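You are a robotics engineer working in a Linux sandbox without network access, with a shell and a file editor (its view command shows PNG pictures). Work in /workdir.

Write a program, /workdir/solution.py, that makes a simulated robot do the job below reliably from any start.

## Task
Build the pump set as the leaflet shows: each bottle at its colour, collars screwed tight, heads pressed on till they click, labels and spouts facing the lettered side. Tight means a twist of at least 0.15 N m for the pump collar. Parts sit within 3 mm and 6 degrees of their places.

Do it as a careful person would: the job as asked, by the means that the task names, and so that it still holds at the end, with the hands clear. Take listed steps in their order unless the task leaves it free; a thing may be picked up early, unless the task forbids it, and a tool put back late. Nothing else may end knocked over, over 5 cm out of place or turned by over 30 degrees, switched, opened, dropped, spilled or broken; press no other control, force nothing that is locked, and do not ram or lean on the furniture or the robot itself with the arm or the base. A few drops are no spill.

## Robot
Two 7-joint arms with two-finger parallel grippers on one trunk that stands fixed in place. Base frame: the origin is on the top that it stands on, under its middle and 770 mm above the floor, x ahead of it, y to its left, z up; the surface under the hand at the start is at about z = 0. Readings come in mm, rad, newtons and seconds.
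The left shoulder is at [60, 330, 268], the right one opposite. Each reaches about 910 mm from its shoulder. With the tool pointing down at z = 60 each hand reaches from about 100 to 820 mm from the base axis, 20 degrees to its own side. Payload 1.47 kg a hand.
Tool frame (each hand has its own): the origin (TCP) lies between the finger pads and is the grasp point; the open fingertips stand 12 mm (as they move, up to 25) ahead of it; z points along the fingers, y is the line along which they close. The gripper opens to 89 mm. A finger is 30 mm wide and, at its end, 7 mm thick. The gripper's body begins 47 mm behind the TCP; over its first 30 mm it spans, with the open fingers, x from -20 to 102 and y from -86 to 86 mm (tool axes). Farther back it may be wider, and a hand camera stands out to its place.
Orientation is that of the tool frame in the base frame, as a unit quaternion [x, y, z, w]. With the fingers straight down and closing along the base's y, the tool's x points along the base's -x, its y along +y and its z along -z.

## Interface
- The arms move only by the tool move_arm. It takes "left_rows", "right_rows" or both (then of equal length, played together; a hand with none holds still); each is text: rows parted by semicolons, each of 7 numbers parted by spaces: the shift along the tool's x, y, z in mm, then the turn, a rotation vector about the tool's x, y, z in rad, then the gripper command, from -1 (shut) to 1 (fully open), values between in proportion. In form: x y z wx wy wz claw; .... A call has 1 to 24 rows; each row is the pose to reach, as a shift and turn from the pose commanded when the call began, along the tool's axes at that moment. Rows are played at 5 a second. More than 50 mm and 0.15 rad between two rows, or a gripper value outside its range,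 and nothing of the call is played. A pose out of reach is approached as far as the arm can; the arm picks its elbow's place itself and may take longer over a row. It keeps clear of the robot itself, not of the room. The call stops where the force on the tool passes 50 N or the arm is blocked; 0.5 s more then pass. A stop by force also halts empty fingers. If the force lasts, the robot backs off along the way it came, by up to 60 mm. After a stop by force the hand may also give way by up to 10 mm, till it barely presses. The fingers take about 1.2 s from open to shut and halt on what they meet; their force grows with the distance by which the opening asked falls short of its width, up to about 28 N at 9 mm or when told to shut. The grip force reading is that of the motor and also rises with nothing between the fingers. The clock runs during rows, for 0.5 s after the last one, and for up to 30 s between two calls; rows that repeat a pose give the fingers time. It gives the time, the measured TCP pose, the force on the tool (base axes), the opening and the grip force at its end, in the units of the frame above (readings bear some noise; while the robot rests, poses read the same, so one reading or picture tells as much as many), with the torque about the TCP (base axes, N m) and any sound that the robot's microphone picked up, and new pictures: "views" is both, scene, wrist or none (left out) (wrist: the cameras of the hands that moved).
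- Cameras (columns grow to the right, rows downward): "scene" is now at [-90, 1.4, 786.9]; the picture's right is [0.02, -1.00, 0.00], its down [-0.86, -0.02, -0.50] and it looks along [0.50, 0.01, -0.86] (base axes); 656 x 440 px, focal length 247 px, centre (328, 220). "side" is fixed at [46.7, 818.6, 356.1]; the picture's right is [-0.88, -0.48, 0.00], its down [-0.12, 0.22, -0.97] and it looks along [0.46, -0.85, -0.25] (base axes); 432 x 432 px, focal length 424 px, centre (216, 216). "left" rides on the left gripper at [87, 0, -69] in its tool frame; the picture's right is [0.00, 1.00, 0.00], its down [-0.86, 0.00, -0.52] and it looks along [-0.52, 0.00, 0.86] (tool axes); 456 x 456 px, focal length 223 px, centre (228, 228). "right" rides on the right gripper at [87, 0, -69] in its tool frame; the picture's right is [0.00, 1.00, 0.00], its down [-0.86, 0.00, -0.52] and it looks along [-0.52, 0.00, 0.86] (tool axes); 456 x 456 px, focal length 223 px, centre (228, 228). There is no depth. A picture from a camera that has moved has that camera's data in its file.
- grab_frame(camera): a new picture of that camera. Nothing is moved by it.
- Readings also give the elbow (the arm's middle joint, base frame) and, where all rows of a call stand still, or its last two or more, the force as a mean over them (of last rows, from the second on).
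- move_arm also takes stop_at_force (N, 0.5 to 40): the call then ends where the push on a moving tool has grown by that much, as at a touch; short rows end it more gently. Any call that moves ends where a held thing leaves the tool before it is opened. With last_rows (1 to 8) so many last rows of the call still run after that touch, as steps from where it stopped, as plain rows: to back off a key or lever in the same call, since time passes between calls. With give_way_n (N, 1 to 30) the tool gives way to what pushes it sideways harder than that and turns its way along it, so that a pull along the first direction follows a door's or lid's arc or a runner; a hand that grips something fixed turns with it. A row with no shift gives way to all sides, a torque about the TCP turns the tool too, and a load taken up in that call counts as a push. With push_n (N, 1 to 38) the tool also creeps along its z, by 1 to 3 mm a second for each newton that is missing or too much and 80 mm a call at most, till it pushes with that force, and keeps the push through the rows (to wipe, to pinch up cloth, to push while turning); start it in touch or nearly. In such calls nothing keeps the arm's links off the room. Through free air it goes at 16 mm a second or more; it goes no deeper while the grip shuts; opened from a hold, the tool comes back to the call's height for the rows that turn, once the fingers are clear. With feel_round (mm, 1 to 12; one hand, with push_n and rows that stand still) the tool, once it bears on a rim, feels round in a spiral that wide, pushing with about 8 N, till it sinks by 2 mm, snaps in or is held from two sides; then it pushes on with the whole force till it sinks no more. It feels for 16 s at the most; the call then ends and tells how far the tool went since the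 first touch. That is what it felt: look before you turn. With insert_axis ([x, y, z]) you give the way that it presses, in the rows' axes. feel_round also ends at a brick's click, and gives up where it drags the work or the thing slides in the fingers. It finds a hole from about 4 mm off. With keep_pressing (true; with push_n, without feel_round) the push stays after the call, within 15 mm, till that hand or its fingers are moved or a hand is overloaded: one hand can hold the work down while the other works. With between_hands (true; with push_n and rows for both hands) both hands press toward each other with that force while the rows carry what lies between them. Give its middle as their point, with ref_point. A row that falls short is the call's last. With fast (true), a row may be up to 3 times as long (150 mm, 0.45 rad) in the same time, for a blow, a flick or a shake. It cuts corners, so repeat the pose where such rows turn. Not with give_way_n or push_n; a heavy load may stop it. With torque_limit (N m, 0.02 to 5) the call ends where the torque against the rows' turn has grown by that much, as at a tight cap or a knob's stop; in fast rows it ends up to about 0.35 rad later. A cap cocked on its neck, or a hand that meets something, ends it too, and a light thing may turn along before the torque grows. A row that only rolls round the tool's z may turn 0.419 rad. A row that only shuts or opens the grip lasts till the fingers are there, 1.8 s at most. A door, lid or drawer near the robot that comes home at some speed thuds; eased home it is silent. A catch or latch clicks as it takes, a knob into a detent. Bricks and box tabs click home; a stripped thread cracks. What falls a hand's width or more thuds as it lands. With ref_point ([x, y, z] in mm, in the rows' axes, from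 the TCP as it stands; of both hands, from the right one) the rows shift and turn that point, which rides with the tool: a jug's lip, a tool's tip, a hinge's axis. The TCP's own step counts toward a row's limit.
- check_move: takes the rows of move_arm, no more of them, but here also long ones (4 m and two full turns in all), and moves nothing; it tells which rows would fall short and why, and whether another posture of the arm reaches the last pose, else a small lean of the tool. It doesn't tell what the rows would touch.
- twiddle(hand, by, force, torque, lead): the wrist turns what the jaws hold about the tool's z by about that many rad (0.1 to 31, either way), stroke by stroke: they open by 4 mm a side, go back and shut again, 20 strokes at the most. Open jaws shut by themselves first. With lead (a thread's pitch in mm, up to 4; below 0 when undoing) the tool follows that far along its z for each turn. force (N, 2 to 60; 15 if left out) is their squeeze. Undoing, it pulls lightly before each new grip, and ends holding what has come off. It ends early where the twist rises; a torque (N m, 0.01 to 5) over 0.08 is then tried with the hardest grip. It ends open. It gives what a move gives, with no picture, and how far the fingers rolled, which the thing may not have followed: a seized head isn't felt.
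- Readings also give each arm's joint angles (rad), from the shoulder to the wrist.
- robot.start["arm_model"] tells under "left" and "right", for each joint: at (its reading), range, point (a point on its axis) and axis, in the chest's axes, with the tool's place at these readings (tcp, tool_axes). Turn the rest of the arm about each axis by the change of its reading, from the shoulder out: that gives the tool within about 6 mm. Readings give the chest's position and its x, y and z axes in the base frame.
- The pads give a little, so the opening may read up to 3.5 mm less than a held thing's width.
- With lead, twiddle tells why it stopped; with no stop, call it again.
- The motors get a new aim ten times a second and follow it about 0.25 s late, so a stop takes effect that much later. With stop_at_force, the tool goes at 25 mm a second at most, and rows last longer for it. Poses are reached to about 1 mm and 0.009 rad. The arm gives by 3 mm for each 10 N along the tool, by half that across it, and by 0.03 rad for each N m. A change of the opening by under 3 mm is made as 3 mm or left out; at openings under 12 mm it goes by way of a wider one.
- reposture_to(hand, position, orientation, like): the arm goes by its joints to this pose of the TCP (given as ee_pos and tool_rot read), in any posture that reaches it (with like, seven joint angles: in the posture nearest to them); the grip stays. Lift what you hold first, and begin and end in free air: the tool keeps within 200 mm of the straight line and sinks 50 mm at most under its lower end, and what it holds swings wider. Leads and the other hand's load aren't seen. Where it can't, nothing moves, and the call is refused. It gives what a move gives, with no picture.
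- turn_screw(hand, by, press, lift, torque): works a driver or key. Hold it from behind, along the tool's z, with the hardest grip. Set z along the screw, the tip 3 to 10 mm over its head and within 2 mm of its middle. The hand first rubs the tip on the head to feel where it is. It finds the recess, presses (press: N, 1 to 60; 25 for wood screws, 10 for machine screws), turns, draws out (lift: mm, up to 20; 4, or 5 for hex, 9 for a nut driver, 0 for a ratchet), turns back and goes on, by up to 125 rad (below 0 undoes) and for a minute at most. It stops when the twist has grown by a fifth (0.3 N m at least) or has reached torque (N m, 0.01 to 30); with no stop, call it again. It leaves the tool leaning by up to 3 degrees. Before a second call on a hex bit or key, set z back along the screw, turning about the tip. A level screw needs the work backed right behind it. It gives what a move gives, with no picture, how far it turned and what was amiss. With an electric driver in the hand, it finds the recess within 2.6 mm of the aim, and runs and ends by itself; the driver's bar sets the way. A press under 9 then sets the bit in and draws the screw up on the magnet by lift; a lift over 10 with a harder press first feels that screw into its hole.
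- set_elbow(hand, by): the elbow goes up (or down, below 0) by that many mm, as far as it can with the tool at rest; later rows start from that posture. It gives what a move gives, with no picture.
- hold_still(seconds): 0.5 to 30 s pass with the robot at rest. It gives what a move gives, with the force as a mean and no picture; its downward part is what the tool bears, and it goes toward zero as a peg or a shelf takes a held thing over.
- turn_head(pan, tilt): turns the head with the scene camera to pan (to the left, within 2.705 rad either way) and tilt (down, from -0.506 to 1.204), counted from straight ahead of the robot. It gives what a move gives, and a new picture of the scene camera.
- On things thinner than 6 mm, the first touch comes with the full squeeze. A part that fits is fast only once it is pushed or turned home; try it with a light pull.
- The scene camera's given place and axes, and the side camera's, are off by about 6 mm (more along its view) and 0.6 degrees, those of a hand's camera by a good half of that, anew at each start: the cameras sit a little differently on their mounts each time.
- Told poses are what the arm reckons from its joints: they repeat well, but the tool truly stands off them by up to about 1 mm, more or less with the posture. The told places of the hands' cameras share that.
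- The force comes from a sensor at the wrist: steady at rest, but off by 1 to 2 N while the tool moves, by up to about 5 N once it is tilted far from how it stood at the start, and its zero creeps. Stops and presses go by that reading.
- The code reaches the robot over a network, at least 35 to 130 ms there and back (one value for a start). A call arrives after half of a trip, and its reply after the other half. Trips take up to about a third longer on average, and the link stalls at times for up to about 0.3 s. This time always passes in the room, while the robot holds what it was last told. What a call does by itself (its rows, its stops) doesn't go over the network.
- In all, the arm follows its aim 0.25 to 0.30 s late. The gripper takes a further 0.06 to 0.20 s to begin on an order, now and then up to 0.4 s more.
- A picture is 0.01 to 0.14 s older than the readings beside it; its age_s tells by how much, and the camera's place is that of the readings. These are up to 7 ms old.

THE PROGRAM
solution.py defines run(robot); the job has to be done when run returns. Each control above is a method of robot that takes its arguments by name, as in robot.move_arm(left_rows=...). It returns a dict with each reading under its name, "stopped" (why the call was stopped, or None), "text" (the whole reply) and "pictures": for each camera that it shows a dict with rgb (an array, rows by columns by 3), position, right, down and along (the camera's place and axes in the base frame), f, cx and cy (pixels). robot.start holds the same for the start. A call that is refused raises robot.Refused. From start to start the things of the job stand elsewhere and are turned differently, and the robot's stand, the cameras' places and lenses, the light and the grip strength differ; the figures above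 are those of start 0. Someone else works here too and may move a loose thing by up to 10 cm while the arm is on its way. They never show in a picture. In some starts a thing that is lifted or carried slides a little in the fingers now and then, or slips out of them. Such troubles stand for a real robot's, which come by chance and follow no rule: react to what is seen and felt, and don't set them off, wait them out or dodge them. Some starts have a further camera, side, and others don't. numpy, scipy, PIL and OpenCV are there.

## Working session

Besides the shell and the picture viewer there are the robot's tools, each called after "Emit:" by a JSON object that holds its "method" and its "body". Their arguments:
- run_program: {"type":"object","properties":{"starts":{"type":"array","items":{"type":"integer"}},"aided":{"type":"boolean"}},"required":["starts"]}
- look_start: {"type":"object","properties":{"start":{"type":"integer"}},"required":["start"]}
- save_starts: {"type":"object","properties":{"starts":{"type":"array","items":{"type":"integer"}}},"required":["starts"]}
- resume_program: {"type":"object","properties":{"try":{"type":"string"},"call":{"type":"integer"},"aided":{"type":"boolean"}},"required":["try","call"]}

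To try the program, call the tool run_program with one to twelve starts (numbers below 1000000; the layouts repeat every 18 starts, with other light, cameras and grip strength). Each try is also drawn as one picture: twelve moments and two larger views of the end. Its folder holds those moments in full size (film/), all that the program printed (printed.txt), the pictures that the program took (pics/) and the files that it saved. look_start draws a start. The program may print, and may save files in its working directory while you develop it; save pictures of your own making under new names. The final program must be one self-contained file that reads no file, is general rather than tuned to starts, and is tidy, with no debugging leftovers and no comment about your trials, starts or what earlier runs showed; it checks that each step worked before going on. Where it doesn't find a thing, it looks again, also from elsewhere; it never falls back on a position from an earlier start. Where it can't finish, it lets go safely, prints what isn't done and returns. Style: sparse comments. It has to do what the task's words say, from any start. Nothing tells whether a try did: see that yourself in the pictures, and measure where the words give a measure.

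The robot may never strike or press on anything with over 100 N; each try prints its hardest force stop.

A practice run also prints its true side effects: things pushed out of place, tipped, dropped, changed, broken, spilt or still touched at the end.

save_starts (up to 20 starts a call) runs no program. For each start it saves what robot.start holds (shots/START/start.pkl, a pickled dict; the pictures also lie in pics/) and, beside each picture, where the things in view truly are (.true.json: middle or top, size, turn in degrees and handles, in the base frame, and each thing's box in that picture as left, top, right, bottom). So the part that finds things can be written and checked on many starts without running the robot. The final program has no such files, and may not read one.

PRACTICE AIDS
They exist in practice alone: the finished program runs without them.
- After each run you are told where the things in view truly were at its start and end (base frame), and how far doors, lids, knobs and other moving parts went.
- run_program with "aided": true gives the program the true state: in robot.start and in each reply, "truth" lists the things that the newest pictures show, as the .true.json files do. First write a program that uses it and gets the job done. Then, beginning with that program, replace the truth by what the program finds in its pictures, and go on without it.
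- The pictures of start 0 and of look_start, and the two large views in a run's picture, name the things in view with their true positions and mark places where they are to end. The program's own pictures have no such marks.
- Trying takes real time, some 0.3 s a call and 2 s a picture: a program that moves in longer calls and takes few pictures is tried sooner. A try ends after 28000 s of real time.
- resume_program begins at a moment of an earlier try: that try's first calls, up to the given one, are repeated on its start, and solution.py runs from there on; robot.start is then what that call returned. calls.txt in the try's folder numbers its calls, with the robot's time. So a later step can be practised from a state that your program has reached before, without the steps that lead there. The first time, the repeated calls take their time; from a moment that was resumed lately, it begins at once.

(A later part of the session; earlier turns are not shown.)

Emit:
{"method": "run_program", "body": {"starts": [85,60,103,96], "aided": true}}

```text
start 85: the program ran to its end; ended at 978 s after 606 calls; force stops 0; side effects: none; picture: runs/033_start85/film.png
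truly, at the start (base frame, mm): pump caddy middle [260.0, 206.0, 20.0], turned -159.0 degrees; teal pump bottle middle [262.0, 363.0, 64.0], turned 141.0 degrees; dip tube pump middle [312.0, -79.0, 81.0], turned -90.0 degrees; purple pump bottle middle [342.0, 378.0, 64.0], turned -137.0 degrees; dip tube pump middle [312.0, -141.0, 81.0], turned -90.0 degrees; orange pump bottle middle [166.0, 426.0, 64.0], turned -99.0 degrees; dip tube pump middle [312.0, -203.0, 81.0], turned -90.0 degrees; pump collar middle [239.0, -31.0, 16.0], turned -142.0 degrees; pump head middle [166.0, -30.0, 19.0], turned -180.0 degrees; pump collar middle [182.0, -188.0, 18.0], turned -179.0 degrees; pump head middle [130.0, -123.0, 19.0], turned -33.0 degrees; pump collar middle [250.0, -229.0, 18.0], turned 148.0 degrees; pump head middle [172.0, -238.0, 19.0], turned 81.0 degrees; leaflet middle [560.0, 155.0, 133.0], turned -92.0 degrees; pump parts rack middle [222.0, -141.0, 56.0], turned -90.0 degrees; bottle board middle [264.0, 392.0, 4.0], turned -87.0 degrees
truly, at the end (base frame, mm): pump caddy middle [260.0, 206.0, 20.0], turned -159.0 degrees; teal pump bottle middle [328.0, 233.0, 68.0], turned -159.0 degrees; dip tube pump middle [327.0, 233.0, 93.0], turned -38.0 degrees; purple pump bottle middle [260.0, 207.0, 68.0], turned -159.0 degrees; dip tube pump middle [260.0, 207.0, 93.0], turned -39.0 degrees; orange pump bottle middle [191.0, 180.0, 68.0], turned -159.0 degrees; dip tube pump middle [191.0, 181.0, 93.0], turned -39.0 degrees; pump collar middle [260.0, 207.0, 120.0], turned -145.0 degrees; pump head middle [322.0, 246.0, 160.0], turned -159.0 degrees; pump collar middle [328.0, 233.0, 120.0], turned 70.0 degrees; pump head middle [186.0, 194.0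, 160.0], turned -159.0 degrees; pump collar middle [191.0, 180.0, 120.0], turned -109.0 degrees; pump head middle [255.0, 219.0, 160.0], turned -159.0 degrees; striped box lid middle [205.0, -665.0, 377.0], turned -115.0 degrees; striped box middle [205.0, -665.0, 325.0], turned -115.0 degrees; sand satin eyeshadow palette lid middle [165.0, -584.0, 205.0], turned to -0.0 degrees (shut 0.0, open 115.0)
truly, parts that move: sand satin eyeshadow palette lid turns from 0 (shut) to 115 (open) degrees: -0 at the start, -0 to -0 on the way, -0 at the end; white drawer unit top drawer slides from 0 (shut) to 250 (open) mm: -0 at the start, -0 to -0 on the way, -0 at the end
[713] the head slipped from the fingers
The pump set is built.

start 60: the program ran to its end; ended at 738 s after 468 calls; force stops 0; side effects: none; picture: runs/033_start60/film.png
truly, at the start (base frame, mm): pump caddy middle [341.0, 7.0, 20.0], turned -65.0 degrees; teal pump bottle middle [297.0, 280.0, 64.0], turned -53.0 degrees; dip tube pump middle [403.0, -247.0, 81.0], turned -89.0 degrees; purple pump bottle middle [388.0, 272.0, 64.0], turned 70.0 degrees; dip tube pump middle [404.0, -309.0, 81.0], turned -89.0 degrees; orange pump bottle middle [118.0, 215.0, 24.0], turned 0.0 degrees; dip tube pump middle [406.0, -371.0, 81.0], turned -89.0 degrees; pump collar middle [333.0, -197.0, 16.0], turned 21.0 degrees; pump head middle [210.0, -217.0, 19.0], turned 14.0 degrees; pump collar middle [290.0, -300.0, 18.0], turned 110.0 degrees; pump head middle [225.0, -319.0, 19.0], turned 45.0 degrees; pump collar middle [305.0, -406.0, 18.0], turned -22.0 degrees; pump head middle [226.0, -395.0, 19.0], turned 31.0 degrees; hair roller middle [300.0, -654.0, 133.0],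 turned -180.0 degrees; pump parts rack middle [314.0, -311.0, 56.0], turned -89.0 degrees; hair roller middle [250.0, -654.0, 133.0], turned -180.0 degrees
truly, at the end (base frame, mm): pump caddy middle [341.0, 7.0, 20.0], turned -65.0 degrees; teal pump bottle middle [311.0, 75.0, 68.0], turned -65.0 degrees; dip tube pump middle [311.0, 75.0, 93.0], turned -35.0 degrees; purple pump bottle middle [341.0, 8.0, 68.0], turned -67.0 degrees; dip tube pump middle [341.0, 8.0, 93.0], turned -37.0 degrees; orange pump bottle middle [372.0, -59.0, 68.0], turned -65.0 degrees; dip tube pump middle [371.0, -60.0, 93.0], turned 173.0 degrees; pump collar middle [372.0, -59.0, 120.0], turned -102.0 degrees; pump head middle [359.0, -66.0, 160.0], turned -65.0 degrees; pump collar middle [311.0, 75.0, 120.0], turned -91.0 degrees; pump head middle [328.0, 3.0, 160.0], turned -67.0 degrees; pump collar middle [341.0, 8.0, 120.0], turned 26.0 degrees; pump head middle [298.0, 69.0, 160.0], turned -66.0 degrees; hair roller middle [200.0, -654.0, 133.0], turned -180.0 degrees; hair roller middle [250.0, -654.0, 133.0], turned -180.0 degrees; sand satin eyeshadow palette lid middle [215.0, -734.0, 205.0], turned to -0.0 degrees (shut 0.0, open 115.0)
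truly, parts that move: sand satin eyeshadow palette lid turns from 0 (shut) to 115 (open) degrees: -0 at the start, -0 to -0 on the way, -0 at the end
The pump set is built.

start 103: the program ran to its end; ended at 519 s after 309 calls; force stops 0; side effects: pump collar is still touched; picture: runs/033_start103/film.png
truly, at the start (base frame, mm): pump caddy middle [260.0, 206.0, 20.0], turned -159.0 degrees; teal pump bottle middle [262.0, 363.0, 64.0], turned 141.0 degrees; dip tube pump middle [312.0, -79.0, 81.0], turned -90.0 degrees; purple pump bottle middle [342.0, 378.0, 64.0], turned -137.0 degrees; dip tube pump middle [312.0, -141.0, 81.0], turned -90.0 degrees; orange pump bottle middle [166.0, 426.0, 64.0], turned -99.0 degrees; dip tube pump middle [312.0, -203.0, 81.0], turned -90.0 degrees; pump collar middle [239.0, -31.0, 16.0], turned -142.0 degrees; pump head middle [166.0, -30.0, 19.0], turned -180.0 degrees; pump collar middle [182.0, -188.0, 18.0], turned -179.0 degrees; pump head middle [130.0, -123.0, 19.0], turned -33.0 degrees; pump collar middle [250.0, -229.0, 18.0], turned 148.0 degrees; pump head middle [172.0, -238.0, 19.0], turned 81.0 degrees; leaflet middle [560.0, 155.0, 133.0], turned -92.0 degrees; pump parts rack middle [222.0, -141.0, 56.0], turned -90.0 degrees; bottle board middle [264.0, 392.0, 4.0], turned -87.0 degrees
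truly, at the end (base frame, mm): pump caddy middle [260.0, 206.0, 20.0], turned -159.0 degrees; teal pump bottle middle [328.0, 232.0, 68.0], turned -158.0 degrees; dip tube pump middle [328.0, 232.0, 93.0], turned -39.0 degrees; purple pump bottle middle [259.0, 206.0, 68.0], turned -159.0 degrees; dip tube pump middle [260.0, 206.0, 93.0], turned -39.0 degrees; orange pump bottle middle [190.0, 180.0, 68.0], turned -159.0 degrees; dip tube pump middle [191.0, 179.0, 93.0], turned -38.0 degrees; pump collar middle [239.0, -31.0, 16.0], turned -142.0 degrees; pump head middle [166.0, -30.0, 19.0], turned -179.0 degrees; pump collar middle [328.0, 232.0, 120.0], turned 42.0 degrees; pump head middle [131.0, -123.0, 19.0], turned -33.0 degrees; pump collar middle [391.0, -173.0, 98.0], turned 148.0 degrees; pump head middle [172.0, -238.0, 19.0], turned 81.0 degrees; pump parts rack middle [222.0, -141.0, 56.0], turned -90.0 degrees; leaflet middle [560.0, 155.0, 133.0], turned -92.0 degrees; hair roller middle [250.0, -504.0, 133.0], turned 180.0 degrees
truly, parts that move: sand satin eyeshadow palette lid turns from 0 (shut) to 115 (open) degrees: -0 at the start, -0 to -0 on the way, -0 at the end; white drawer unit top drawer slides from 0 (shut) to 250 (open) mm: -0 at the start, -0 to -0 on the way, -0 at the end
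[350] the collar wasn't taken
[518] there is no place for the collar
[518] there is no place for the collar
[518] there is no place for the collar
[518] there is no place for the collar
[518] there is no place for the collar
[518] there is no place for the collar
[518] there is no place for the collar
[518] there is no place for the collar
[518] there is no place for the collar
[518] there is no place for the collar
[518] there is no place for the collar
[518] there is no place for the collar
[518] there is no place for the collar
[518] there is no place for the collar
Gave up: there is no place for the collar.
[518] there is no place for the collar
[518] there is no place for the collar
Not done: the collar of the purple bottle; tightening the purple bottle's collar; the collar of the orange bottle; tightening the orange bottle's collar; the head of the teal bottle; the head of the purple bottle; the head of the orange bottle; the check of the teal bottle's spout; the check of the purple bottle's spout; the check of the orange bottle's spout.

start 96: the program ran to its end; ended at 686 s after 450 calls; force stops 0; side effects: none; picture: runs/033_start96/film.png
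truly, at the start (base frame, mm): pump caddy middle [341.0, 7.0, 20.0], turned -65.0 degrees; teal pump bottle middle [297.0, 280.0, 64.0], turned -53.0 degrees; dip tube pump middle [403.0, -247.0, 81.0], turned -89.0 degrees; purple pump bottle middle [388.0, 272.0, 64.0], turned 70.0 degrees; dip tube pump middle [404.0, -309.0, 81.0], turned -89.0 degrees; orange pump bottle middle [118.0, 215.0, 24.0], turned 0.0 degrees; dip tube pump middle [406.0, -371.0, 81.0], turned -89.0 degrees; pump collar middle [333.0, -197.0, 16.0], turned 21.0 degrees; pump head middle [210.0, -217.0, 19.0], turned 14.0 degrees; pump collar middle [290.0, -300.0, 18.0], turned 110.0 degrees; pump head middle [225.0, -319.0, 19.0], turned 45.0 degrees; pump collar middle [305.0, -406.0, 18.0], turned -22.0 degrees; pump head middle [226.0, -395.0, 19.0], turned 31.0 degrees; leaflet middle [586.0, 111.0, 133.0], turned -87.0 degrees; pump parts rack middle [314.0, -311.0, 56.0], turned -89.0 degrees; hair roller middle [300.0, -654.0, 133.0], turned -180.0 degrees
truly, at the end (base frame, mm): pump caddy middle [341.0, 7.0, 20.0], turned -66.0 degrees; teal pump bottle middle [310.0, 75.0, 68.0], turned -65.0 degrees; dip tube pump middle [310.0, 75.0, 93.0], turned -35.0 degrees; purple pump bottle middle [342.0, 7.0, 68.0], turned -65.0 degrees; dip tube pump middle [342.0, 8.0, 93.0], turned -35.0 degrees; orange pump bottle middle [372.0, -60.0, 68.0], turned -66.0 degrees; dip tube pump middle [373.0, -60.0, 93.0], turned 174.0 degrees; pump collar middle [372.0, -60.0, 120.0], turned -102.0 degrees; pump head middle [360.0, -66.0, 160.0], turned -66.0 degrees; pump collar middle [342.0, 7.0, 120.0], turned 2.0 degrees; pump head middle [330.0, 2.0, 160.0], turned -65.0 degrees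; pump collar middle [310.0, 75.0, 120.0], turned 45.0 degrees; pump head middle [298.0, 70.0, 160.0], turned -66.0 degrees; hair roller middle [200.0, -654.0, 133.0], turned -180.0 degrees; hair roller middle [250.0, -654.0, 133.0], turned -180.0 degrees; sand satin eyeshadow palette lid middle [215.0, -734.0, 205.0], turned to -0.0 degrees (shut 0.0, open 115.0)
truly, parts that move: sand satin eyeshadow palette lid turns from 0 (shut) to 115 (open) degrees: -0 at the start, -0 to -0 on the way, -0 at the end
The pump set is built.
```

```bash
cd /workdir; awk '/^  #/{n=$1} /^!!|^\*\*/{print n,$0}' runs/033_start103/log.txt | head; grep -n "^==" runs/033_start103/log.txt; cat lg.sh
```

```text
#211 !! Surprise ("the collar wasn't taken",) take<pick<fetch<install
#306 !! Setback ('there is no place for the collar',) put_down<install
#306 !! Setback ('there is no place for the collar',) put_down<install
#306 !! Setback ('there is no place for the collar',) put_down<install
#306 !! Setback ('there is no place for the collar',) put_down<install
#306 !! Setback ('there is no place for the collar',) put_down<install
#306 !! Setback ('there is no place for the collar',) put_down<install
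#306 !! Setback ('there is no place for the collar',) put_down<install
#306 !! Setback ('there is no place for the collar',) put_down<install
#306 !! Setback ('there is no place for the collar',) put_down<install
1:== call 0 t 0 cpu 1 install ['teal bottle', 0]
114:== call 80 t 152 cpu 31 install ['purple bottle', 1]
160:== call 108 t 193 cpu 34 install ['orange bottle', 2]
202:== call 132 t 227 cpu 37 check_labels []
209:== call 136 t 232 cpu 37 install ['pump', 0]
248:== call 155 t 260 cpu 39 install ['pump', 1]
287:== call 174 t 289 cpu 42 install ['pump', 2]
328:== call 195 t 323 cpu 45 install ['collar', 0]
447:== call 274 t 453 cpu 63 tighten [0]
474:== call 294 t 499 cpu 63 install ['collar', 1]
#!/bin/bash
# lg.sh RUN FROM TO : log between two call numbers
awk -v a=$2 -v b=$3 '/^  #/{n=substr($1,2)+0} n>=a && n<=b' runs/$1/log.txt | sed 's/<install[^ ]*//; s/the force on the tool changed by as much as was asked.*/TOUCH/; s/stops so far[^|]*//; s/; the commanded.*//; s/stop_at_force/stop/; s/ move / mv /; s/(the readings.*//' | grep -v "(sup" | cut -c1-${4:-190}
```

View /workdir/runs/033_start103/film.png

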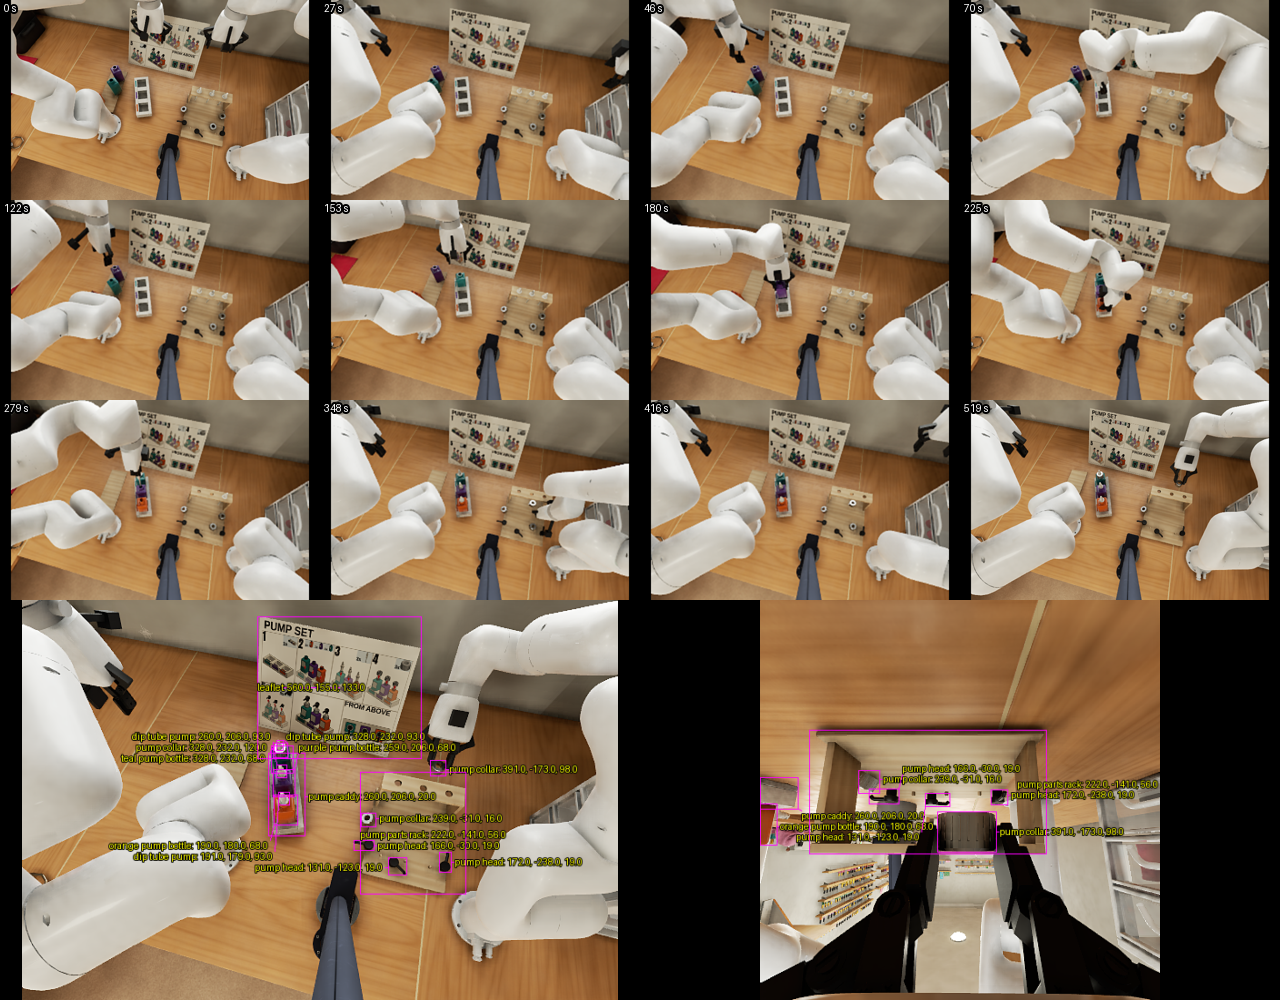

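```bash
cd /workdir; ./lg.sh 033_start103 195 275 200 | grep -v "shot\|repo" | head -70; echo ......; ./lg.sh 033_start103 294 310 200 | head -50
```

```text
 caddy [259.5 206.3  20.3] err [-0.5  0.3  0.3] yaw -158.9/-159.0 tilt 0.1/0.0
 on_seat pump 2 sup 0.88 n 56 off [-0.4 -0.3  0.5] [190.5 180.   94.1] err [-0.5  1.   1.1] yaw -159.0/-38.0 tilt 0.1/0.0
== call 195 t 323 cpu 45 install ['collar', 0]
 examined collar [ 249.7 -229.1    9. ] yaw 4.2 tilt 0.0
 plan collar ('right', np.float64(3.4), 'to put it in its place', 'lean 14', array([-0.3 , -0.78,  0.5 ,  2.57, -2.76, -1.06, -0.11]))
  #196 [325.2] l mv travel<park<go<pick<fetch p[190.0, 180.5, 226.6] w30.0 F[0, 0, 0]  
  #203 [340.6] r mv swing<swing<swing<swing<travel<go< p[237.8, -230.0, 232.5] w88.8 F[0, 0, 0]  
 track collar [ 250.  -229.7   19. ] err [ 0.  -0.7  1. ] yaw 4.1/148.0 tilt 0.0/0.0
  #205 [342.3] r mv reach<pick<fetch p[238.5, -230.6, 82.4] w45.1 F[0, 0, 0]  
 track collar [ 249.2 -228.6   19.2] err [-0.8  0.4  1.2] yaw 4.2/148.0 tilt 0.1/0.0
  #207 [343.4] r mv take<pick<fetch p[241.1, -228.4, 66.1] w45.1 F[0, 0, 0]  
  #208 [345.3] r mv take<pick<fetch p[248.5, -228.3, 39.1] w45.1 F[0, 0, 0] {'stop': 6} 
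  #209 [346.9] r mv grip<take<pick<fetch p[248.5, -228.2, 39.1] w0.0 F[0, 0, 0]  
  #210 [348.5] r mv grip<let_go<take<pick<fetch<instal p[248.5, -228.2, 39.0] w45.1 F[0, 0, 0]  
  #211 [350.1] r mv let_go<take<pick<fetch p[236.8, -228.6, 82.4] w45.1 F[0, 0, 0]  
!! Surprise ("the collar wasn't taken",) take<pick<fetch
  #212 [351.7] l mv grip<survey p[200.4, 474.5, 370.0] w88.8 F[0, 0, 0]  
  #213 [353.6] r mv travel<park<go<peek<survey p[236.4, -228.9, 230.4] w45.1 F[0, 0, 0]  
  #220 [366.1] l mv peek<survey p[380.1, 126.4, 329.9] w88.8 F[0, 0, 0]  
  #223 [370.3] l mv peek<survey p[270.6, 226.5, 330.1] w88.8 F[0, 0, 0]  
  #226 [374.3] l mv peek<survey p[440.8, 376.6, 330.4] w88.8 F[0, 0, 0]  
  #229 [378.5] l mv peek<survey p[330.6, 436.3, 330.3] w88.8 F[0, 0, 0]  
  #231 [380.2] r mv grip<survey p[200.2, -474.6, 370.0] w88.5 F[0, 0, 0]  
  #235 [388.9] r mv peek<survey p[320.8, -303.5, 330.4] w88.5 F[0, 0, 0]  
  #238 [392.5] r mv peek<survey p[441.1, -243.9, 330.4] w88.5 F[0, 0, 0]  
  #241 [396.3] r mv peek<survey p[261.3, -83.7, 329.8] w88.5 F[0, 0, 0]  
  #244 [400.4] r mv peek<survey p[381.4, 16.5, 329.9] w88.5 F[0, 0, 0]  
 caddy [259.9 206.3  20.2] err [-0.1  0.3  0.2] yaw -158.9/-159.0 tilt 0.0/0.0
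  #249 [421.2] l mv peek<circle<survey p[328.7, 232.3, 231.4] w88.8 F[0, 0, 0]  
  #252 [424.8] l mv peek<circle<survey p[328.7, 232.7, 231.0] w88.8 F[0, 0, 0]  
  #255 [428.4] l mv peek<circle<survey p[329.1, 233.1, 231.3] w88.8 F[0, 0, 0]  
 on_seat collar 0 sup 0.27 n 297 off [ 0.  -0.8  1. ] [328.8 232.8 127.1] err [ 89.8 263.8 111.1] yaw -159.9/-142.0 tilt 5.3/26.0
survey: caddy [259.9 206.3   0.2] yaw -158.9 tilt 0.0 rack [ 222.6 -141.4   -0.4] yaw -89.5 tilt 0.1 
     collar [240.4 -35.4   7. ] yaw 9.4 tilt 29.4 False
     collar [ 182.5 -187.6    7.9] yaw -4.1 tilt 0.0 True
     collar [ 312.5 -172.4    8.2] yaw 10.1 tilt 0.0 True
     head [ 137.6 -111.9    6.9] yaw -33.3 tilt 0.0 True
     head [ 159.1 -236.1    7.1] yaw 81.4 tilt 0.0 True
     head [166.  -43.6   6.9] yaw -179.9 tilt 0.0 True
 examined collar [ 182.5 -187.6    7.9] yaw -4.1 tilt 0.0
 plan collar ('left', np.float64(2.1), 'to put it in its place', 'lean 14', array([ 1.3 ,  0.05, -0.04,  2.03,  0.23,  0.9 ,  2.24]))
 track collar [ 182.7 -188.    17.9] err [-0.3 -1.  -0.1] yaw -4.3/-179.0 tilt 0.0/0.0
  #259 [432.8] l mv reach<pick<fetch p[188.4, -178.0, 81.9] w45.6 F[0, 0, 0]  
 track collar [ 182.5 -187.5   18. ] err [-0.5 -0.5 -0. ] yaw -4.2/-179.0 tilt 0.0/0.0
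  #261 [433.9] l mv take<pick<fetch p[186.0, -181.4, 64.8] w45.6 F[0, 0, 0]  
  #262 [435.6] l mv take<pick<fetch p[183.1, -187.3, 37.4] w45.6 F[0, 0, 0] {'stop': 6} 
  #263 [436.9] l mv grip<take<pick<fetch p[183.0, -187.3, 37.3] w33.9 F[0, 0, 0]  
  #264 [438.2] l mv pick<fetch p[182.8, -186.7, 57.8] w33.9 F[0, 0, 0]  
  #265 [439.8] l mv travel<go<insert p[183.5, -186.4, 230.8] w33.9 F[0, 0, 0]  
    first 0.76 best 0.93 n 154 of 8
 load collar slid [-0.1  0.   0. ] [ 0.6 -0.2  0. ] [329.  233.2 210.9] err [-0.   0.2 -0.1] yaw -128.8/57.0 tilt 0.6/0.0
 caddy [260.3 206.4  20.2] err [0.3 0.4 0.2] yaw -158.8/-159.0 tilt 0.0/0.0
 on_seat pump 0 sup 0.60 n 53 off [-0.2  0.4 -0. ] [329.7 232.8  93.6] err [-0.3  0.8  0.6] yaw -158.8/-39.0 tilt 0.0/0.0
  #268 [445.8] l mv reach<insert p[329.9, 232.2, 199.0] w33.9 F[0, 0, 0] {'stop': 8} 
    first 0.60 best 0.94 n 154 of 3
 load collar slid [-0.2 -0.1 -0.1] [ 0.6 -0.2  0. ] [329.5 233.1 179.2] err [ 0.5  0.1 -0.8] yaw -128.7/57.0 tilt 0.1/1.0
 caddy [260.1 206.7  20.2] err [0.1 0.7 0.2] yaw -158.8/-159.0 tilt 0.0/0.0
 on_seat pump 0 sup 0.47 n 51 off [-0.2  0.5 -0. ] [329.4 233.   93.5] err [-0.6  1.   0.5] yaw -158.8/-39.0 tilt 0.0/0.0
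  #270 [446.7] l mv reach<insert p[329.9, 232.1, 199.2] w33.9 F[0, 0, 0] {'stop': 8} 
  #271 [450.0] l mv lower<insert p[330.0, 232.1, 145.6] w33.9 F[0, 0, 1] {'stop': 4} stopped in row 12 (left hand): TOUCH
  #272 [451.0] l mv grip<let_go<insert p[330.0, 232.1, 145.6] w45.1 F[0, 0, 0]  
  #273 [452.6] l mv let_go<insert p[335.2, 221.9, 189.8] w45.1 F[0, 0, 0]  
 caddy [260.  206.9  20.2] err [0.  0.9 0.2] yaw -158.8/-159.0 tilt 0.0/0.0
 on_seat collar 0 sup 0.72 n 109 off [-0.3  0.4 -0.3] [329.4 233.3 126. ] err [ 0.4 -0.7 -0. ] yaw -159.0/57.0 tilt 0.0/0.0
== call 274 t 453 cpu 63 tighten [0]
  #275 [453.8] l mv travel<go<regrip<tighten p[334.4, 222.5, 231.2] w45.1 F[0, 0, 0]  
......
  #294 shot 67 left tighten
 on_seat collar 0 sup 0.90 n 115 off [ 0.9  0.5 -0.1] [328.4 232.4 120.1] err [0.4 0.4 0.1] yaw -159.1/42.0 tilt 0.0/0.0
== call 294 t 499 cpu 63 install ['collar', 1]
 examined collar [ 312.5 -172.4    8.2] yaw 10.1 tilt 0.0
 plan collar ('right', np.float64(18.0), 'to get it out of a tight spot', 'lean 46', array([0.28, 0.34, 0.  , 1.65, 0.21, 1.92, 0.28]))
  #295 [500.6] l mv travel<park<go<pick<fetch p[329.4, 234.2, 226.6] w49.6 F[0, 0, 0]  
  #296 [502.3] l repo swing<swing<travel<park<go<pick<fe p[304.1, 400.2, 304.1] w49.6 F[0, 0, 0]  
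  #297 [504.0] l repo swing<swing<travel<park<go<pick<fe p[199.8, 474.6, 370.6] w49.6 F[0, 0, 0]  
  #298 [507.0] r repo swing<travel<go<pick<fetch p[406.1, -173.3, 340.1] w88.5 F[0, 0, 0]  
  #299 [508.9] r repo swing<travel<go<pick<fetch p[406.1, -173.1, 233.9] w88.5 F[0, 0, 0]  
  #300 shot 68 right pick<fetch
 track collar [ 313.  -172.5   18.2] err [ 1.  -0.5  0.2] yaw 9.9/148.0 tilt 0.0/0.0
  #301 [510.2] r mv reach<pick<fetch p[407.3, -172.3, 115.6] w40.3 F[0, 0, 0]  
  #302 shot 69 right pick<fetch
 track collar [ 313.  -172.5   18.3] err [ 1.  -0.5  0.3] yaw 9.9/148.0 tilt 0.0/0.0
  #303 [512.7] r mv take<pick<fetch p[349.1, -172.6, 59.4] w40.3 F[0, 0, 0]  
  #304 [514.4] r mv take<pick<fetch p[328.2, -171.6, 40.0] w40.3 F[0, 0, 0] {'stop': 6} 
  #305 [515.8] r mv grip<take<pick<fetch p[328.6, -172.7, 40.1] w33.9 F[0, 0, 1]  
  #306 [518.8] r mv pick<fetch p[407.2, -173.2, 119.7] w33.9 F[0, 0, 0]  
!! Setback ('there is no place for the collar',) put_down
!! Setback ('there is no place for the collar',) put_down
!! Setback ('there is no place for the collar',) put_down
!! Setback ('there is no place for the collar',) put_down
!! Setback ('there is no place for the collar',) put_down
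!! Setback ('there is no place for the collar',) put_down
!! Setback ('there is no place for the collar',) put_down
!! Setback ('there is no place for the collar',) put_down
!! Setback ('there is no place for the collar',) put_down
!! Setback ('there is no place for the collar',) put_down
!! Setback ('there is no place for the collar',) put_down
!! Setback ('there is no place for the collar',) put_down
!! Setback ('there is no place for the collar',) put_down
!! Setback ('there is no place for the collar',) put_down
!! Setback ('there is no place for the collar',) put_down<finish
!! Setback ('there is no place for the collar',) put_down<finish
end t 519 cpu 65 mv errors [0.56 0.97 1.67]
```

```bash
cd /workdir; cat src/45_kinds.py src/60_world.py
```

```text
# ---------------------------------------------------------------- the parts

DOWN = frame((0, 0, 0), -EZ, EX)


TAKE, GIVE, CLEAR = "to put it in its place", "to pass it to the other hand", "to get it out of a tight spot"


class Grasp:
    """A pinch on a part's axis at a height, so far from the pads' middle line and tips.

    T is the tool in the part's frame, and back the step from there to where the approach begins.
    """

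    def __init__(self, use, width, play, height, turn, aside, inset, cost, standoff=45):
        self.use, self.width, self.opening, self.cost = use, width, width + 2 * play, cost
        self.back = shift(z=-standoff)
        self.pinch = np.array([0, 0, height], float)
        self.T = pose(self.pinch) @ turn @ DOWN @ shift(aside, 0, inset - reach(width))


def takes(width, play, depths, azimuths):
    """Grasps from the part's top. A pitched pad has the axis near its low corner."""
    return [Grasp(TAKE, width, play, height, spin(azimuth) @ spin(pitch, EY), (inset - 15) * 2 * pitch, inset,
                  0.5 * i + 2 * abs(pitch) + extra)
            for i, (height, inset) in enumerate(depths) for azimuth, extra in azimuths for pitch in (0, -0.25, 0.25, -0.5, 0.5)]


def gives(width, play, depths, count):
    """Grasps that leave the part's top free."""
    return [Grasp(GIVE, width, play, height, spin(azimuth) @ spin(pitch, EY), (15 - edge) * np.clip(2 * np.sin(pitch), -1, 1),
                  inset, 4 + i + 16 * max(np.cos(pitch), 0) ** 2)
            for i, (height, edge, inset) in enumerate(depths) for azimuth in angles(count)
            for pitch in np.radians([70, 80, 90, 105, 120, 140, 160, 180, 200, 220, 240, 255, 270, 280, 290])]


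def ends(length):
    """Grasps on both ends of a lying part."""
    return [Grasp(CLEAR, length, 4.5, length / 2, spin(azimuth) @ spin(side * np.pi / 2, EX), 0, inset, 10 - 0.4 * inset)
            for inset in (1, -2, -4.5) for azimuth in angles(24) for side in (-1, 1)]


def pinches(kind, T):
    """Narrow grasps on a part as it lies, which lean away from something beside or above it."""
    X, (x, y, _) = apply(T, skin(kind.pieces, 2)), apply(T, (0, 0, kind.waist))
    found = []
    for azimuth in angles(24):
        middle = pose((x, y, max(X[:, 2].min() + 2.5, X[:, 2].max() - 40)), azimuth * EZ)
        along, across, _ = apply(inv(middle), X).T
        across = across[np.abs(along) < 24]
        turn = inv(T) @ middle @ shift(y=(across.min() + across.max()) / 2)
        found += [Grasp(CLEAR, round(np.ptp(across)), 3, 0, turn @ shift(side * corner) @ spin(side * pitch, EY),
                        -16 * side, 0, 14 + 0.1 * corner * pitch, 45 + 80 * pitch)
                  for side in (-1, 1) for pitch, corner in ((0.25, 22), (0.4, 16), (0.6, 6), (0.8, 0), (0.8, 9))]
    return sorted((grasp for grasp in found if grasp.opening < OPEN), key=lambda grasp: grasp.opening)


class Kind:
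    """A sort of part: its shape, its looks, the ways it can lie (lean and roll), and how it is handled.

    level is the height of its origin once in place, entry how far above that it begins to engage,
    drop the height from which nothing more can catch it, and play how far off its axis it still goes in.
    """

    def __init__(self, name, pieces, probes, lies, period, waist, level, entry, drop, play, grasps):
        self.name, self.pieces, self.probes, self.tint = name, pieces, probes, probes[0][0]
        self.period, self.waist, self.grasps = period, waist, grasps
        self.level, self.entry, self.drop, self.play = level, entry, drop, play
        self.points = np.vstack([piece.points for piece in pieces])
        self.middle = np.array([0, 0, (self.points[:, 2].min() + self.points[:, 2].max()) / 2])
        self.length, self.round = float(np.ptp(self.points, axis=0).max()), period < 1
        self.corners = skin(pieces, 22)
        self.rests = [self.resting(spin(lean, EX) @ spin(roll) @ pose(-self.middle)) for lean, roll in lies]

    def resting(self, T):
        return shift(z=-apply(T, self.points)[:, 2].min()) @ T

    def apart(self, A, B):
        """The angle between two poses, leaving out turns that the shape doesn't show."""
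        D = inv(A) @ B
        return np.hypot(tilt(D), wrap(np.arctan2(D[1, 0] - D[0, 1], D[0, 0] + D[1, 1]), self.period))

    def turns(self, count, floors, rests=None):
        return [shift(z=z) @ spin(a) @ rest for z in floors for rest in rests or self.rests for a in angles(count)
                if a < self.period - 0.01 or 0.1 < tilt(rest) < 3]


def bottle(colour):
    inside = np.vstack([box((-17, 17), (-17, 17), (8, 50, 76, 90)), ring(11, 104, 4)])
    outside = np.vstack([box((-31, 31), (-14, 14), (20, 90)), box((-30, 30), (-30, 30), (20, 90)), pad((-20, 20), (-9, 9), 108),
                         pad((-10, 10), (-10, 10), -9), [(0, 0, 120)] * 2])
    probes = [(colour, 1, inside), (colour, -0.8, outside), ("hole", 0.25, ring(5, 112, 4)),
              ("white", 0.3, box((-12, 12), (-12, 12), (54, 76))), ("white", -0.3, outside)]
    return Kind(colour + " bottle", BOTTLE, probes, [(0, 0), (0.22, 0), (0.22, np.pi / 4), (np.pi / 2, 0)], np.pi / 2,
                waist=46.5, level=12, entry=28, drop=20, play=2,
                grasps=takes(48, 8, [(80, 13)], [(a, 0) for a in angles(4)]) + gives(48, 8, [(30, 15, 12), (42, 15, 8)], 4))


ALL_ROUND = [(a, 0) for a in angles(16)]
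BOTTLES = [bottle(colour) for colour in COLOURS]
PUMPS = Kind("pump", PUMP, [("white", 1, box([0], [0], (-80, -60, -40, -25, -15, -5, 0, 5, 15, 28))),
                            ("white", -1, box((-17, 17), [0], (-80, -55, -30, -10, 12, 30)))],
             [(1.48, 0)], 0.1, waist=-5, level=124, entry=97, drop=15, play=3,
             grasps=takes(14.3, 8, [(12, 7.5)], ALL_ROUND) + gives(15, 6, [(-14, 6, 5)], 24))
COLLARS = Kind("collar", COLLAR, [("grey", 1, ring(12.5, 18, 10)), ("dark", 0.6, ring(3, 18, 4)),
                                  ("dark", -0.6, ring(12.5, 18, 10)), ("grey", -1, ring(25, 12, 10))],
               [(0, 0), (np.pi, 0), (np.pi / 2, 0)], 0.1, waist=10, level=116, entry=44, drop=6.5, play=0.8,
               grasps=takes(34, 5.5, [(11.5, 7), (14.5, 5)], ALL_ROUND) + gives(34, 5, [(1, 4.5, 5)], 24) + ends(20))
HEADS = Kind("head", HEAD, [("black", 1, np.vstack([lathe((4, 4), (7, 17), n=4), [(0, -17, 18.5), (0, -25, 18), (0, -33, 16)]])),
                            ("black", -1, np.vstack([ring(19, 15, 8)[[0, 1, 2, 3, 4, 5, 7]], pad((-10, 10), [-28], 17),
                                                    [(0, -19, 4), (0, 0, -7), (0, 0, 30)]]))],
             [(0, 0), (np.pi, 0)] + [(lean, s * 1.34) for lean in (1.3, 1.57) for s in (-1, 1)], 2 * np.pi,
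             waist=15, level=148.8, entry=11, drop=9.3, play=1,
             grasps=takes(24.8, 6, [(17.5, 7.5), (18, 5)], [(s * np.pi / 2 + d, abs(d)) for s in (-1, 1) for d in (0, -0.3, 0.3)])
             + gives(17.2, 5, [(2.5, 5, 5), (3, 4, 3.2)], 36) + ends(22.8))


# ---------------------------------------------------------------- what is where

class Part:
    """A loose part. T is its pose in the base frame or, while it is held, in the tool's."""

    def __init__(self, kind, T, views, sure):
        self.kind, self.T, self.views, self.sure = kind, T, views, sure
        self.grasp, self.origin, self.tries = None, T, 0

    @property
    def centre(self):
        return apply(self.T, self.kind.middle)

    def follow_in_hand(self, view):
        """Finds how the part sits in the fingers by now."""
        kind, taken = self.kind, inv(self.grasp.T)
        pieces = PUMP[:2] + PUMP_TOP if kind is PUMPS else kind.pieces
        bulk, twist = (HEAD[1].points, 0.06) if kind is HEADS else (kind.corners, 0)
        screens = [(finger_pads(view.width) + finger_backs(view.width) + PALM, np.eye(4))]
        flat, crooked = (0.3, 0.2, 2, 0.006, 0.03, 0.006), (1.5, 1, 1.5, 0.08, 0.08, 0.08)

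        def fit(T, slack, *rounds):
            for spans in rounds:
                body = Body(pieces, T, slack, self.grasp.pinch, True, screens, twist).refine([view], spans)
                T = body.T
            moved = min(np.linalg.norm(apply(T - before, bulk), axis=1).max() for before in (self.T, taken))
            evidence = (body.support - 0.4) * (body.count / 80 if twist else 1)
            sideways = abs(apply(T - taken, self.grasp.pinch)[0])
            body.merit = evidence - 0.09 * moved / np.sqrt(body.count + 1) - 0.015 * sideways - 0.1 * (slack is crooked)
            return body

        def leading(count):
            return sorted(fits, key=lambda body: -body.merit)[:count]

        fits = [fit(T, flat, (3, 2, 1, 0)) for T in (self.T, taken)]
        if twist:
            fits += [fit(self.T @ spin(a), flat, (3, 2, 1, 0)) for a in angles(48)]
        if leading(1)[0].support < 0.88:
            pinch = apply(self.T, self.grasp.pinch)
            fits += [fit(pose(pinch + (x, 0, z), turn * EY) @ pose(-pinch) @ T, flat, (6, 4, 3), (2, 1, 0))
                     for T in [self.T] + [body.guess for body in leading(1) if twist]
                     for x in (0, -5, 5) for z in (0, 6, 13, -5) for turn in (0, -0.15, 0.15)]
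            fits += [fit(body.T, crooked, (4, 3, 2, 1, 0)) for body in leading(3)]
        if leading(1)[0].support > 0.35:
            self.T = leading(1)[0].T


def level(kind, T):
    """Stands a nearly upright part straight."""
    if tilt(T) > 0.1:
        return T
    return pose(apply(T, kind.middle), heading(T) * EZ) @ pose(-kind.middle)


class World:
    def __init__(self):
        self.caddy = self.rack = self.leaflet = None
        self.fence = -400.0
        self.loose, self.stacks, self.tight = [], [[], [], []], [False] * 3
        self.refuted = []  # kinds and places where a closer look found nothing

    def seat(self, kind, k):
        sunk = THREAD * (kind is COLLARS and self.tight[k])
        return self.caddy @ shift(PITCH * (k - 1), 0, kind.level - sunk)

    def seated(self, but=None):
        return [(kind.pieces, self.seat(kind, k)) for k, stack in enumerate(self.stacks) for kind in stack if (kind, k) != but]

    def due(self):
        """The next part to go in and the number of its bottle, if any is left."""
        k = int(np.argmin([len(stack) for stack in self.stacks]))
        return [(kind, k) for kind in [BOTTLES[k], PUMPS, COLLARS, HEADS][len(self.stacks[k]):][:1]]

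    def over_caddy(self, X):
        return nearest([(CADDY[:1], self.caddy)], X * (1, 1, 0) + EZ, 9) < 5

    def floors(self, point):
        return (BOTTLES[0].level, CADDY_TOP) if self.over_caddy(point) else (0, BOARD_TOP)

    def roofed(self, part):
        """Whether the shelf keeps a part from being lifted straight up."""
        X = apply(part.T, part.kind.corners)
        return X[:, 2].max() < SHELF_TOP and nearest([(SHELF, self.rack)], X * (1, 1, 0) + SHELF_TOP * EZ, 9).min() < 3

    def fixtures(self):
        return [(MAST + FEET, np.eye(4)), (LEAFLET, self.leaflet), (SHELF, self.rack @ shift(z=-2))]

    def screens(self, but=None):
        """What may hide a part from a camera."""
        return (self.fixtures() + [(CADDY[:1], self.caddy)] + self.seated(but)
                + [(part.kind.pieces, part.T) for part in self.loose if part is not but and part.kind in BOTTLES])

    def solids(self, but=None):
        """What the arms have to keep clear of. The sides of the table aren't looked over, so they count as full."""
        sides = [Piece(box((100, 700), (-1000, self.fence - away), (0, high))) for away, high in ((0, 310), (170, 465))]
        solids = [(MAST + BOUNDS + sides, np.eye(4))]
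        if self.leaflet is None:
            return solids + [([Piece(box((430, 900), (-480, 700), (0, 275)))], np.eye(4))]
        return (solids + [(LEAFLET, self.leaflet), (RACK, self.rack), (CADDY, self.caddy)] + self.seated(but)
                + [(part.kind.pieces, part.T) for part in self.loose if part is not but])

    def find_fixtures(self, views):
        filled = [(colour, 0.3, pad(PITCH * (k - 1) + np.array([-17, 17]), (-17, 17), 100))
                  for k, colour in enumerate(COLOURS) if self.stacks[k]]
        score, caddy = spot(views, CADDY_PROBES + filled, angles(60), 4)
        other, rack = spot(views, RACK_PROBES, angles(60), 6)
        if min(score, other) < 0.6:
            raise Surprise("the caddy or the rack isn't in sight")
        self.caddy, self.rack = caddy, rack
        if self.leaflet is None:
            self.fence = rack[1, 3] - 230
        self.leaflet = spot(views, LEAFLET_PROBES, np.radians(np.arange(-130, -49, 4)), 8)[1]

    def track_caddy(self, views, spans=(6, 4, 2, 0)):
        fit = Body(CADDY, self.caddy, (3, 3, 0.2, 0.001, 0.001, 0.03), screens=self.fixtures() + self.seated())
        if fit.refine(views, spans).support < 0.5:
            raise Surprise("the caddy has moved")
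        self.caddy = fit.T

    def find_parts(self, views, held, anywhere):
        """Makes a new list of the loose parts; anywhere, bottles are also sought on the caddy."""
        rack = Body(RACK_FACES, self.rack, (10, 10, 0.5, 0.001, 0.001, 0.1), screens=self.fixtures())
        self.rack = rack.refine([view for view in views if view.eye[2] > 350], (10, 6, 4, 2, 0)).T
        self.loose = []
        for x in (-PUMP_PITCH, 0, PUMP_PITCH):
            T = self.rack @ shift(x, SHELF_Y, SHELF_TOP)
            near = best_views(views, T[:3, 3], 20)
            fit = Body(PUMP[2:], T, (3, 3, 0.3, 0.003, 0.003, 0)).refine(near, (5, 3, 2, 0))
            if fit.support > 0.45:
                self.loose.append(Part(PUMPS, fit.T, near, True))
        for kind in BOTTLES + [PUMPS, COLLARS, HEADS]:
            if self.missing(kind, held):
                self.loose += self.search(kind, self.missing(kind, held), views, anywhere and kind in BOTTLES)

    def missing(self, kind, held):
        known = [part.kind for part in self.loose + held] + sum(self.stacks, [])
        return max((1 if kind in BOTTLES else 3) - known.count(kind), 0)

    def sightings(self, kind, count, views, on_caddy):
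        """The scores and centres of what looks most like such a part."""
        screens, large = self.screens(), kind.length > 100
        floors = self.floors(self.caddy[:3, 3]) if on_caddy else [BOARD_TOP / 2]
        area = (self.caddy[:2, 3] - 120, self.caddy[:2, 3] + 120) if on_caddy else FLOOR
        turns = kind.turns(24 if large else 12, floors)
        scores, places = sweep(views, kind.probes, turns, *area, 5 if kind in BOTTLES else 3, screens)
        X = np.dstack([places, np.full(places.shape[:2], floors[-1] + 26)])
        scores[:, (nearest(screens, X, 9) < 6) | (self.over_caddy(X) != on_caddy)] = -9
        return [(score, apply(T, kind.middle)) for score, T in peaks(scores, places, turns, count, 60 if large else 28)
                if score > 0.25]

    def search(self, kind, count, views, anywhere):
        screens, found = self.screens(), []
        refuted = [place for other, place in self.refuted if other is kind]
        sightings = self.sightings(kind, count + 2 + min(len(refuted), 3), views, False)
        for score, centre in sightings + (self.sightings(kind, 2, views, True) if anywhere else []):
            near = best_views(views, centre, 0.4 * kind.length, self.fixtures())
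            if near and sum(sure for _, sure, _ in found) < count:
                fit = identify(kind, near, centre, screens, self.floors(centre))[0]
                part = Part(kind, level(kind, fit.T), views if kind in BOTTLES else near,
                            fit.support > 0.65 and tilt(fit.T) < 0.1 and len(near) > 1)
                doubt = sum(norm(part.centre - place) < 25 for place in refuted) + (len(near) < 2)
                if fit.merit + score > 1.1 and all(norm(part.centre - other.centre) > 15
                                                   for other in self.loose + [entry[2] for entry in found]):
                    found.append((fit.merit + 0.5 * score - 0.4 * doubt, fit.support > 0.7 and not doubt, part))
        return [part for _, _, part in sorted(found, key=lambda entry: -entry[0])[:count]]

    def track(self, part, views, spans):
        """Follows a loose part in new pictures."""
        kind, lean = part.kind, 0.004 if tilt(part.T) < 0.02 else 0.02
        pieces = PUMP_TOP if kind is PUMPS and part.T[2, 3] > SHELF_TOP + 5 else kind.pieces
        fit = Body(pieces, part.T, (2, 2, 0.4, lean, lean, 0.05), kind.middle, screens=self.screens(part))
        if fit.refine(views, spans).count > 15:
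            if fit.support < 0.45:
                raise Surprise("the %s has moved" % kind.name)
            part.T = fit.T

    def on_seat(self, kind, k, views, rises=(0,), slack=(0.7, 0.7, 2, 0.005, 0.005, 0.1)):
        """Fits a part at or over its place on a bottle."""
        pieces = PUMP_TOP if kind is PUMPS else kind.pieces
        screens = [(CADDY[:1], self.caddy)] + self.seated((kind, k))

        def fit(T):
            return Body(pieces, T, slack, kind.middle, screens=screens).refine(views)

        best = max((fit(shift(z=rise) @ self.seat(kind, k)) for rise in rises), key=lambda body: body.support)
        if kind is HEADS:
            best = max((fit(best.guess @ spin(a)) for a in angles(48)), key=lambda body: body.count * (body.support - 0.4))
        return best

    def near_seat(self, kind, k, views):
        return self.on_seat(kind, k, views, (0, 5, 12, 28), (3, 3, 4, 0.1, 0.1, 0.2))

    def search_seat(self, kind, k, views, held):
        """Takes note of a part that has come to lie in its place or just over it."""
        fit = self.near_seat(kind, k, views)
        if fit.support > (0.55 if self.missing(kind, held) else 0.75):
            self.loose = [part for part in self.loose if part.kind is not kind or gap(part.T, fit.T) > 30]
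            if gap(fit.T, self.seat(kind, k)) < 2.5 and tilt(fit.T) < 0.05:
                self.stacks[k].append(kind)
            else:
                self.loose.append(Part(kind, fit.T, views, True))
```

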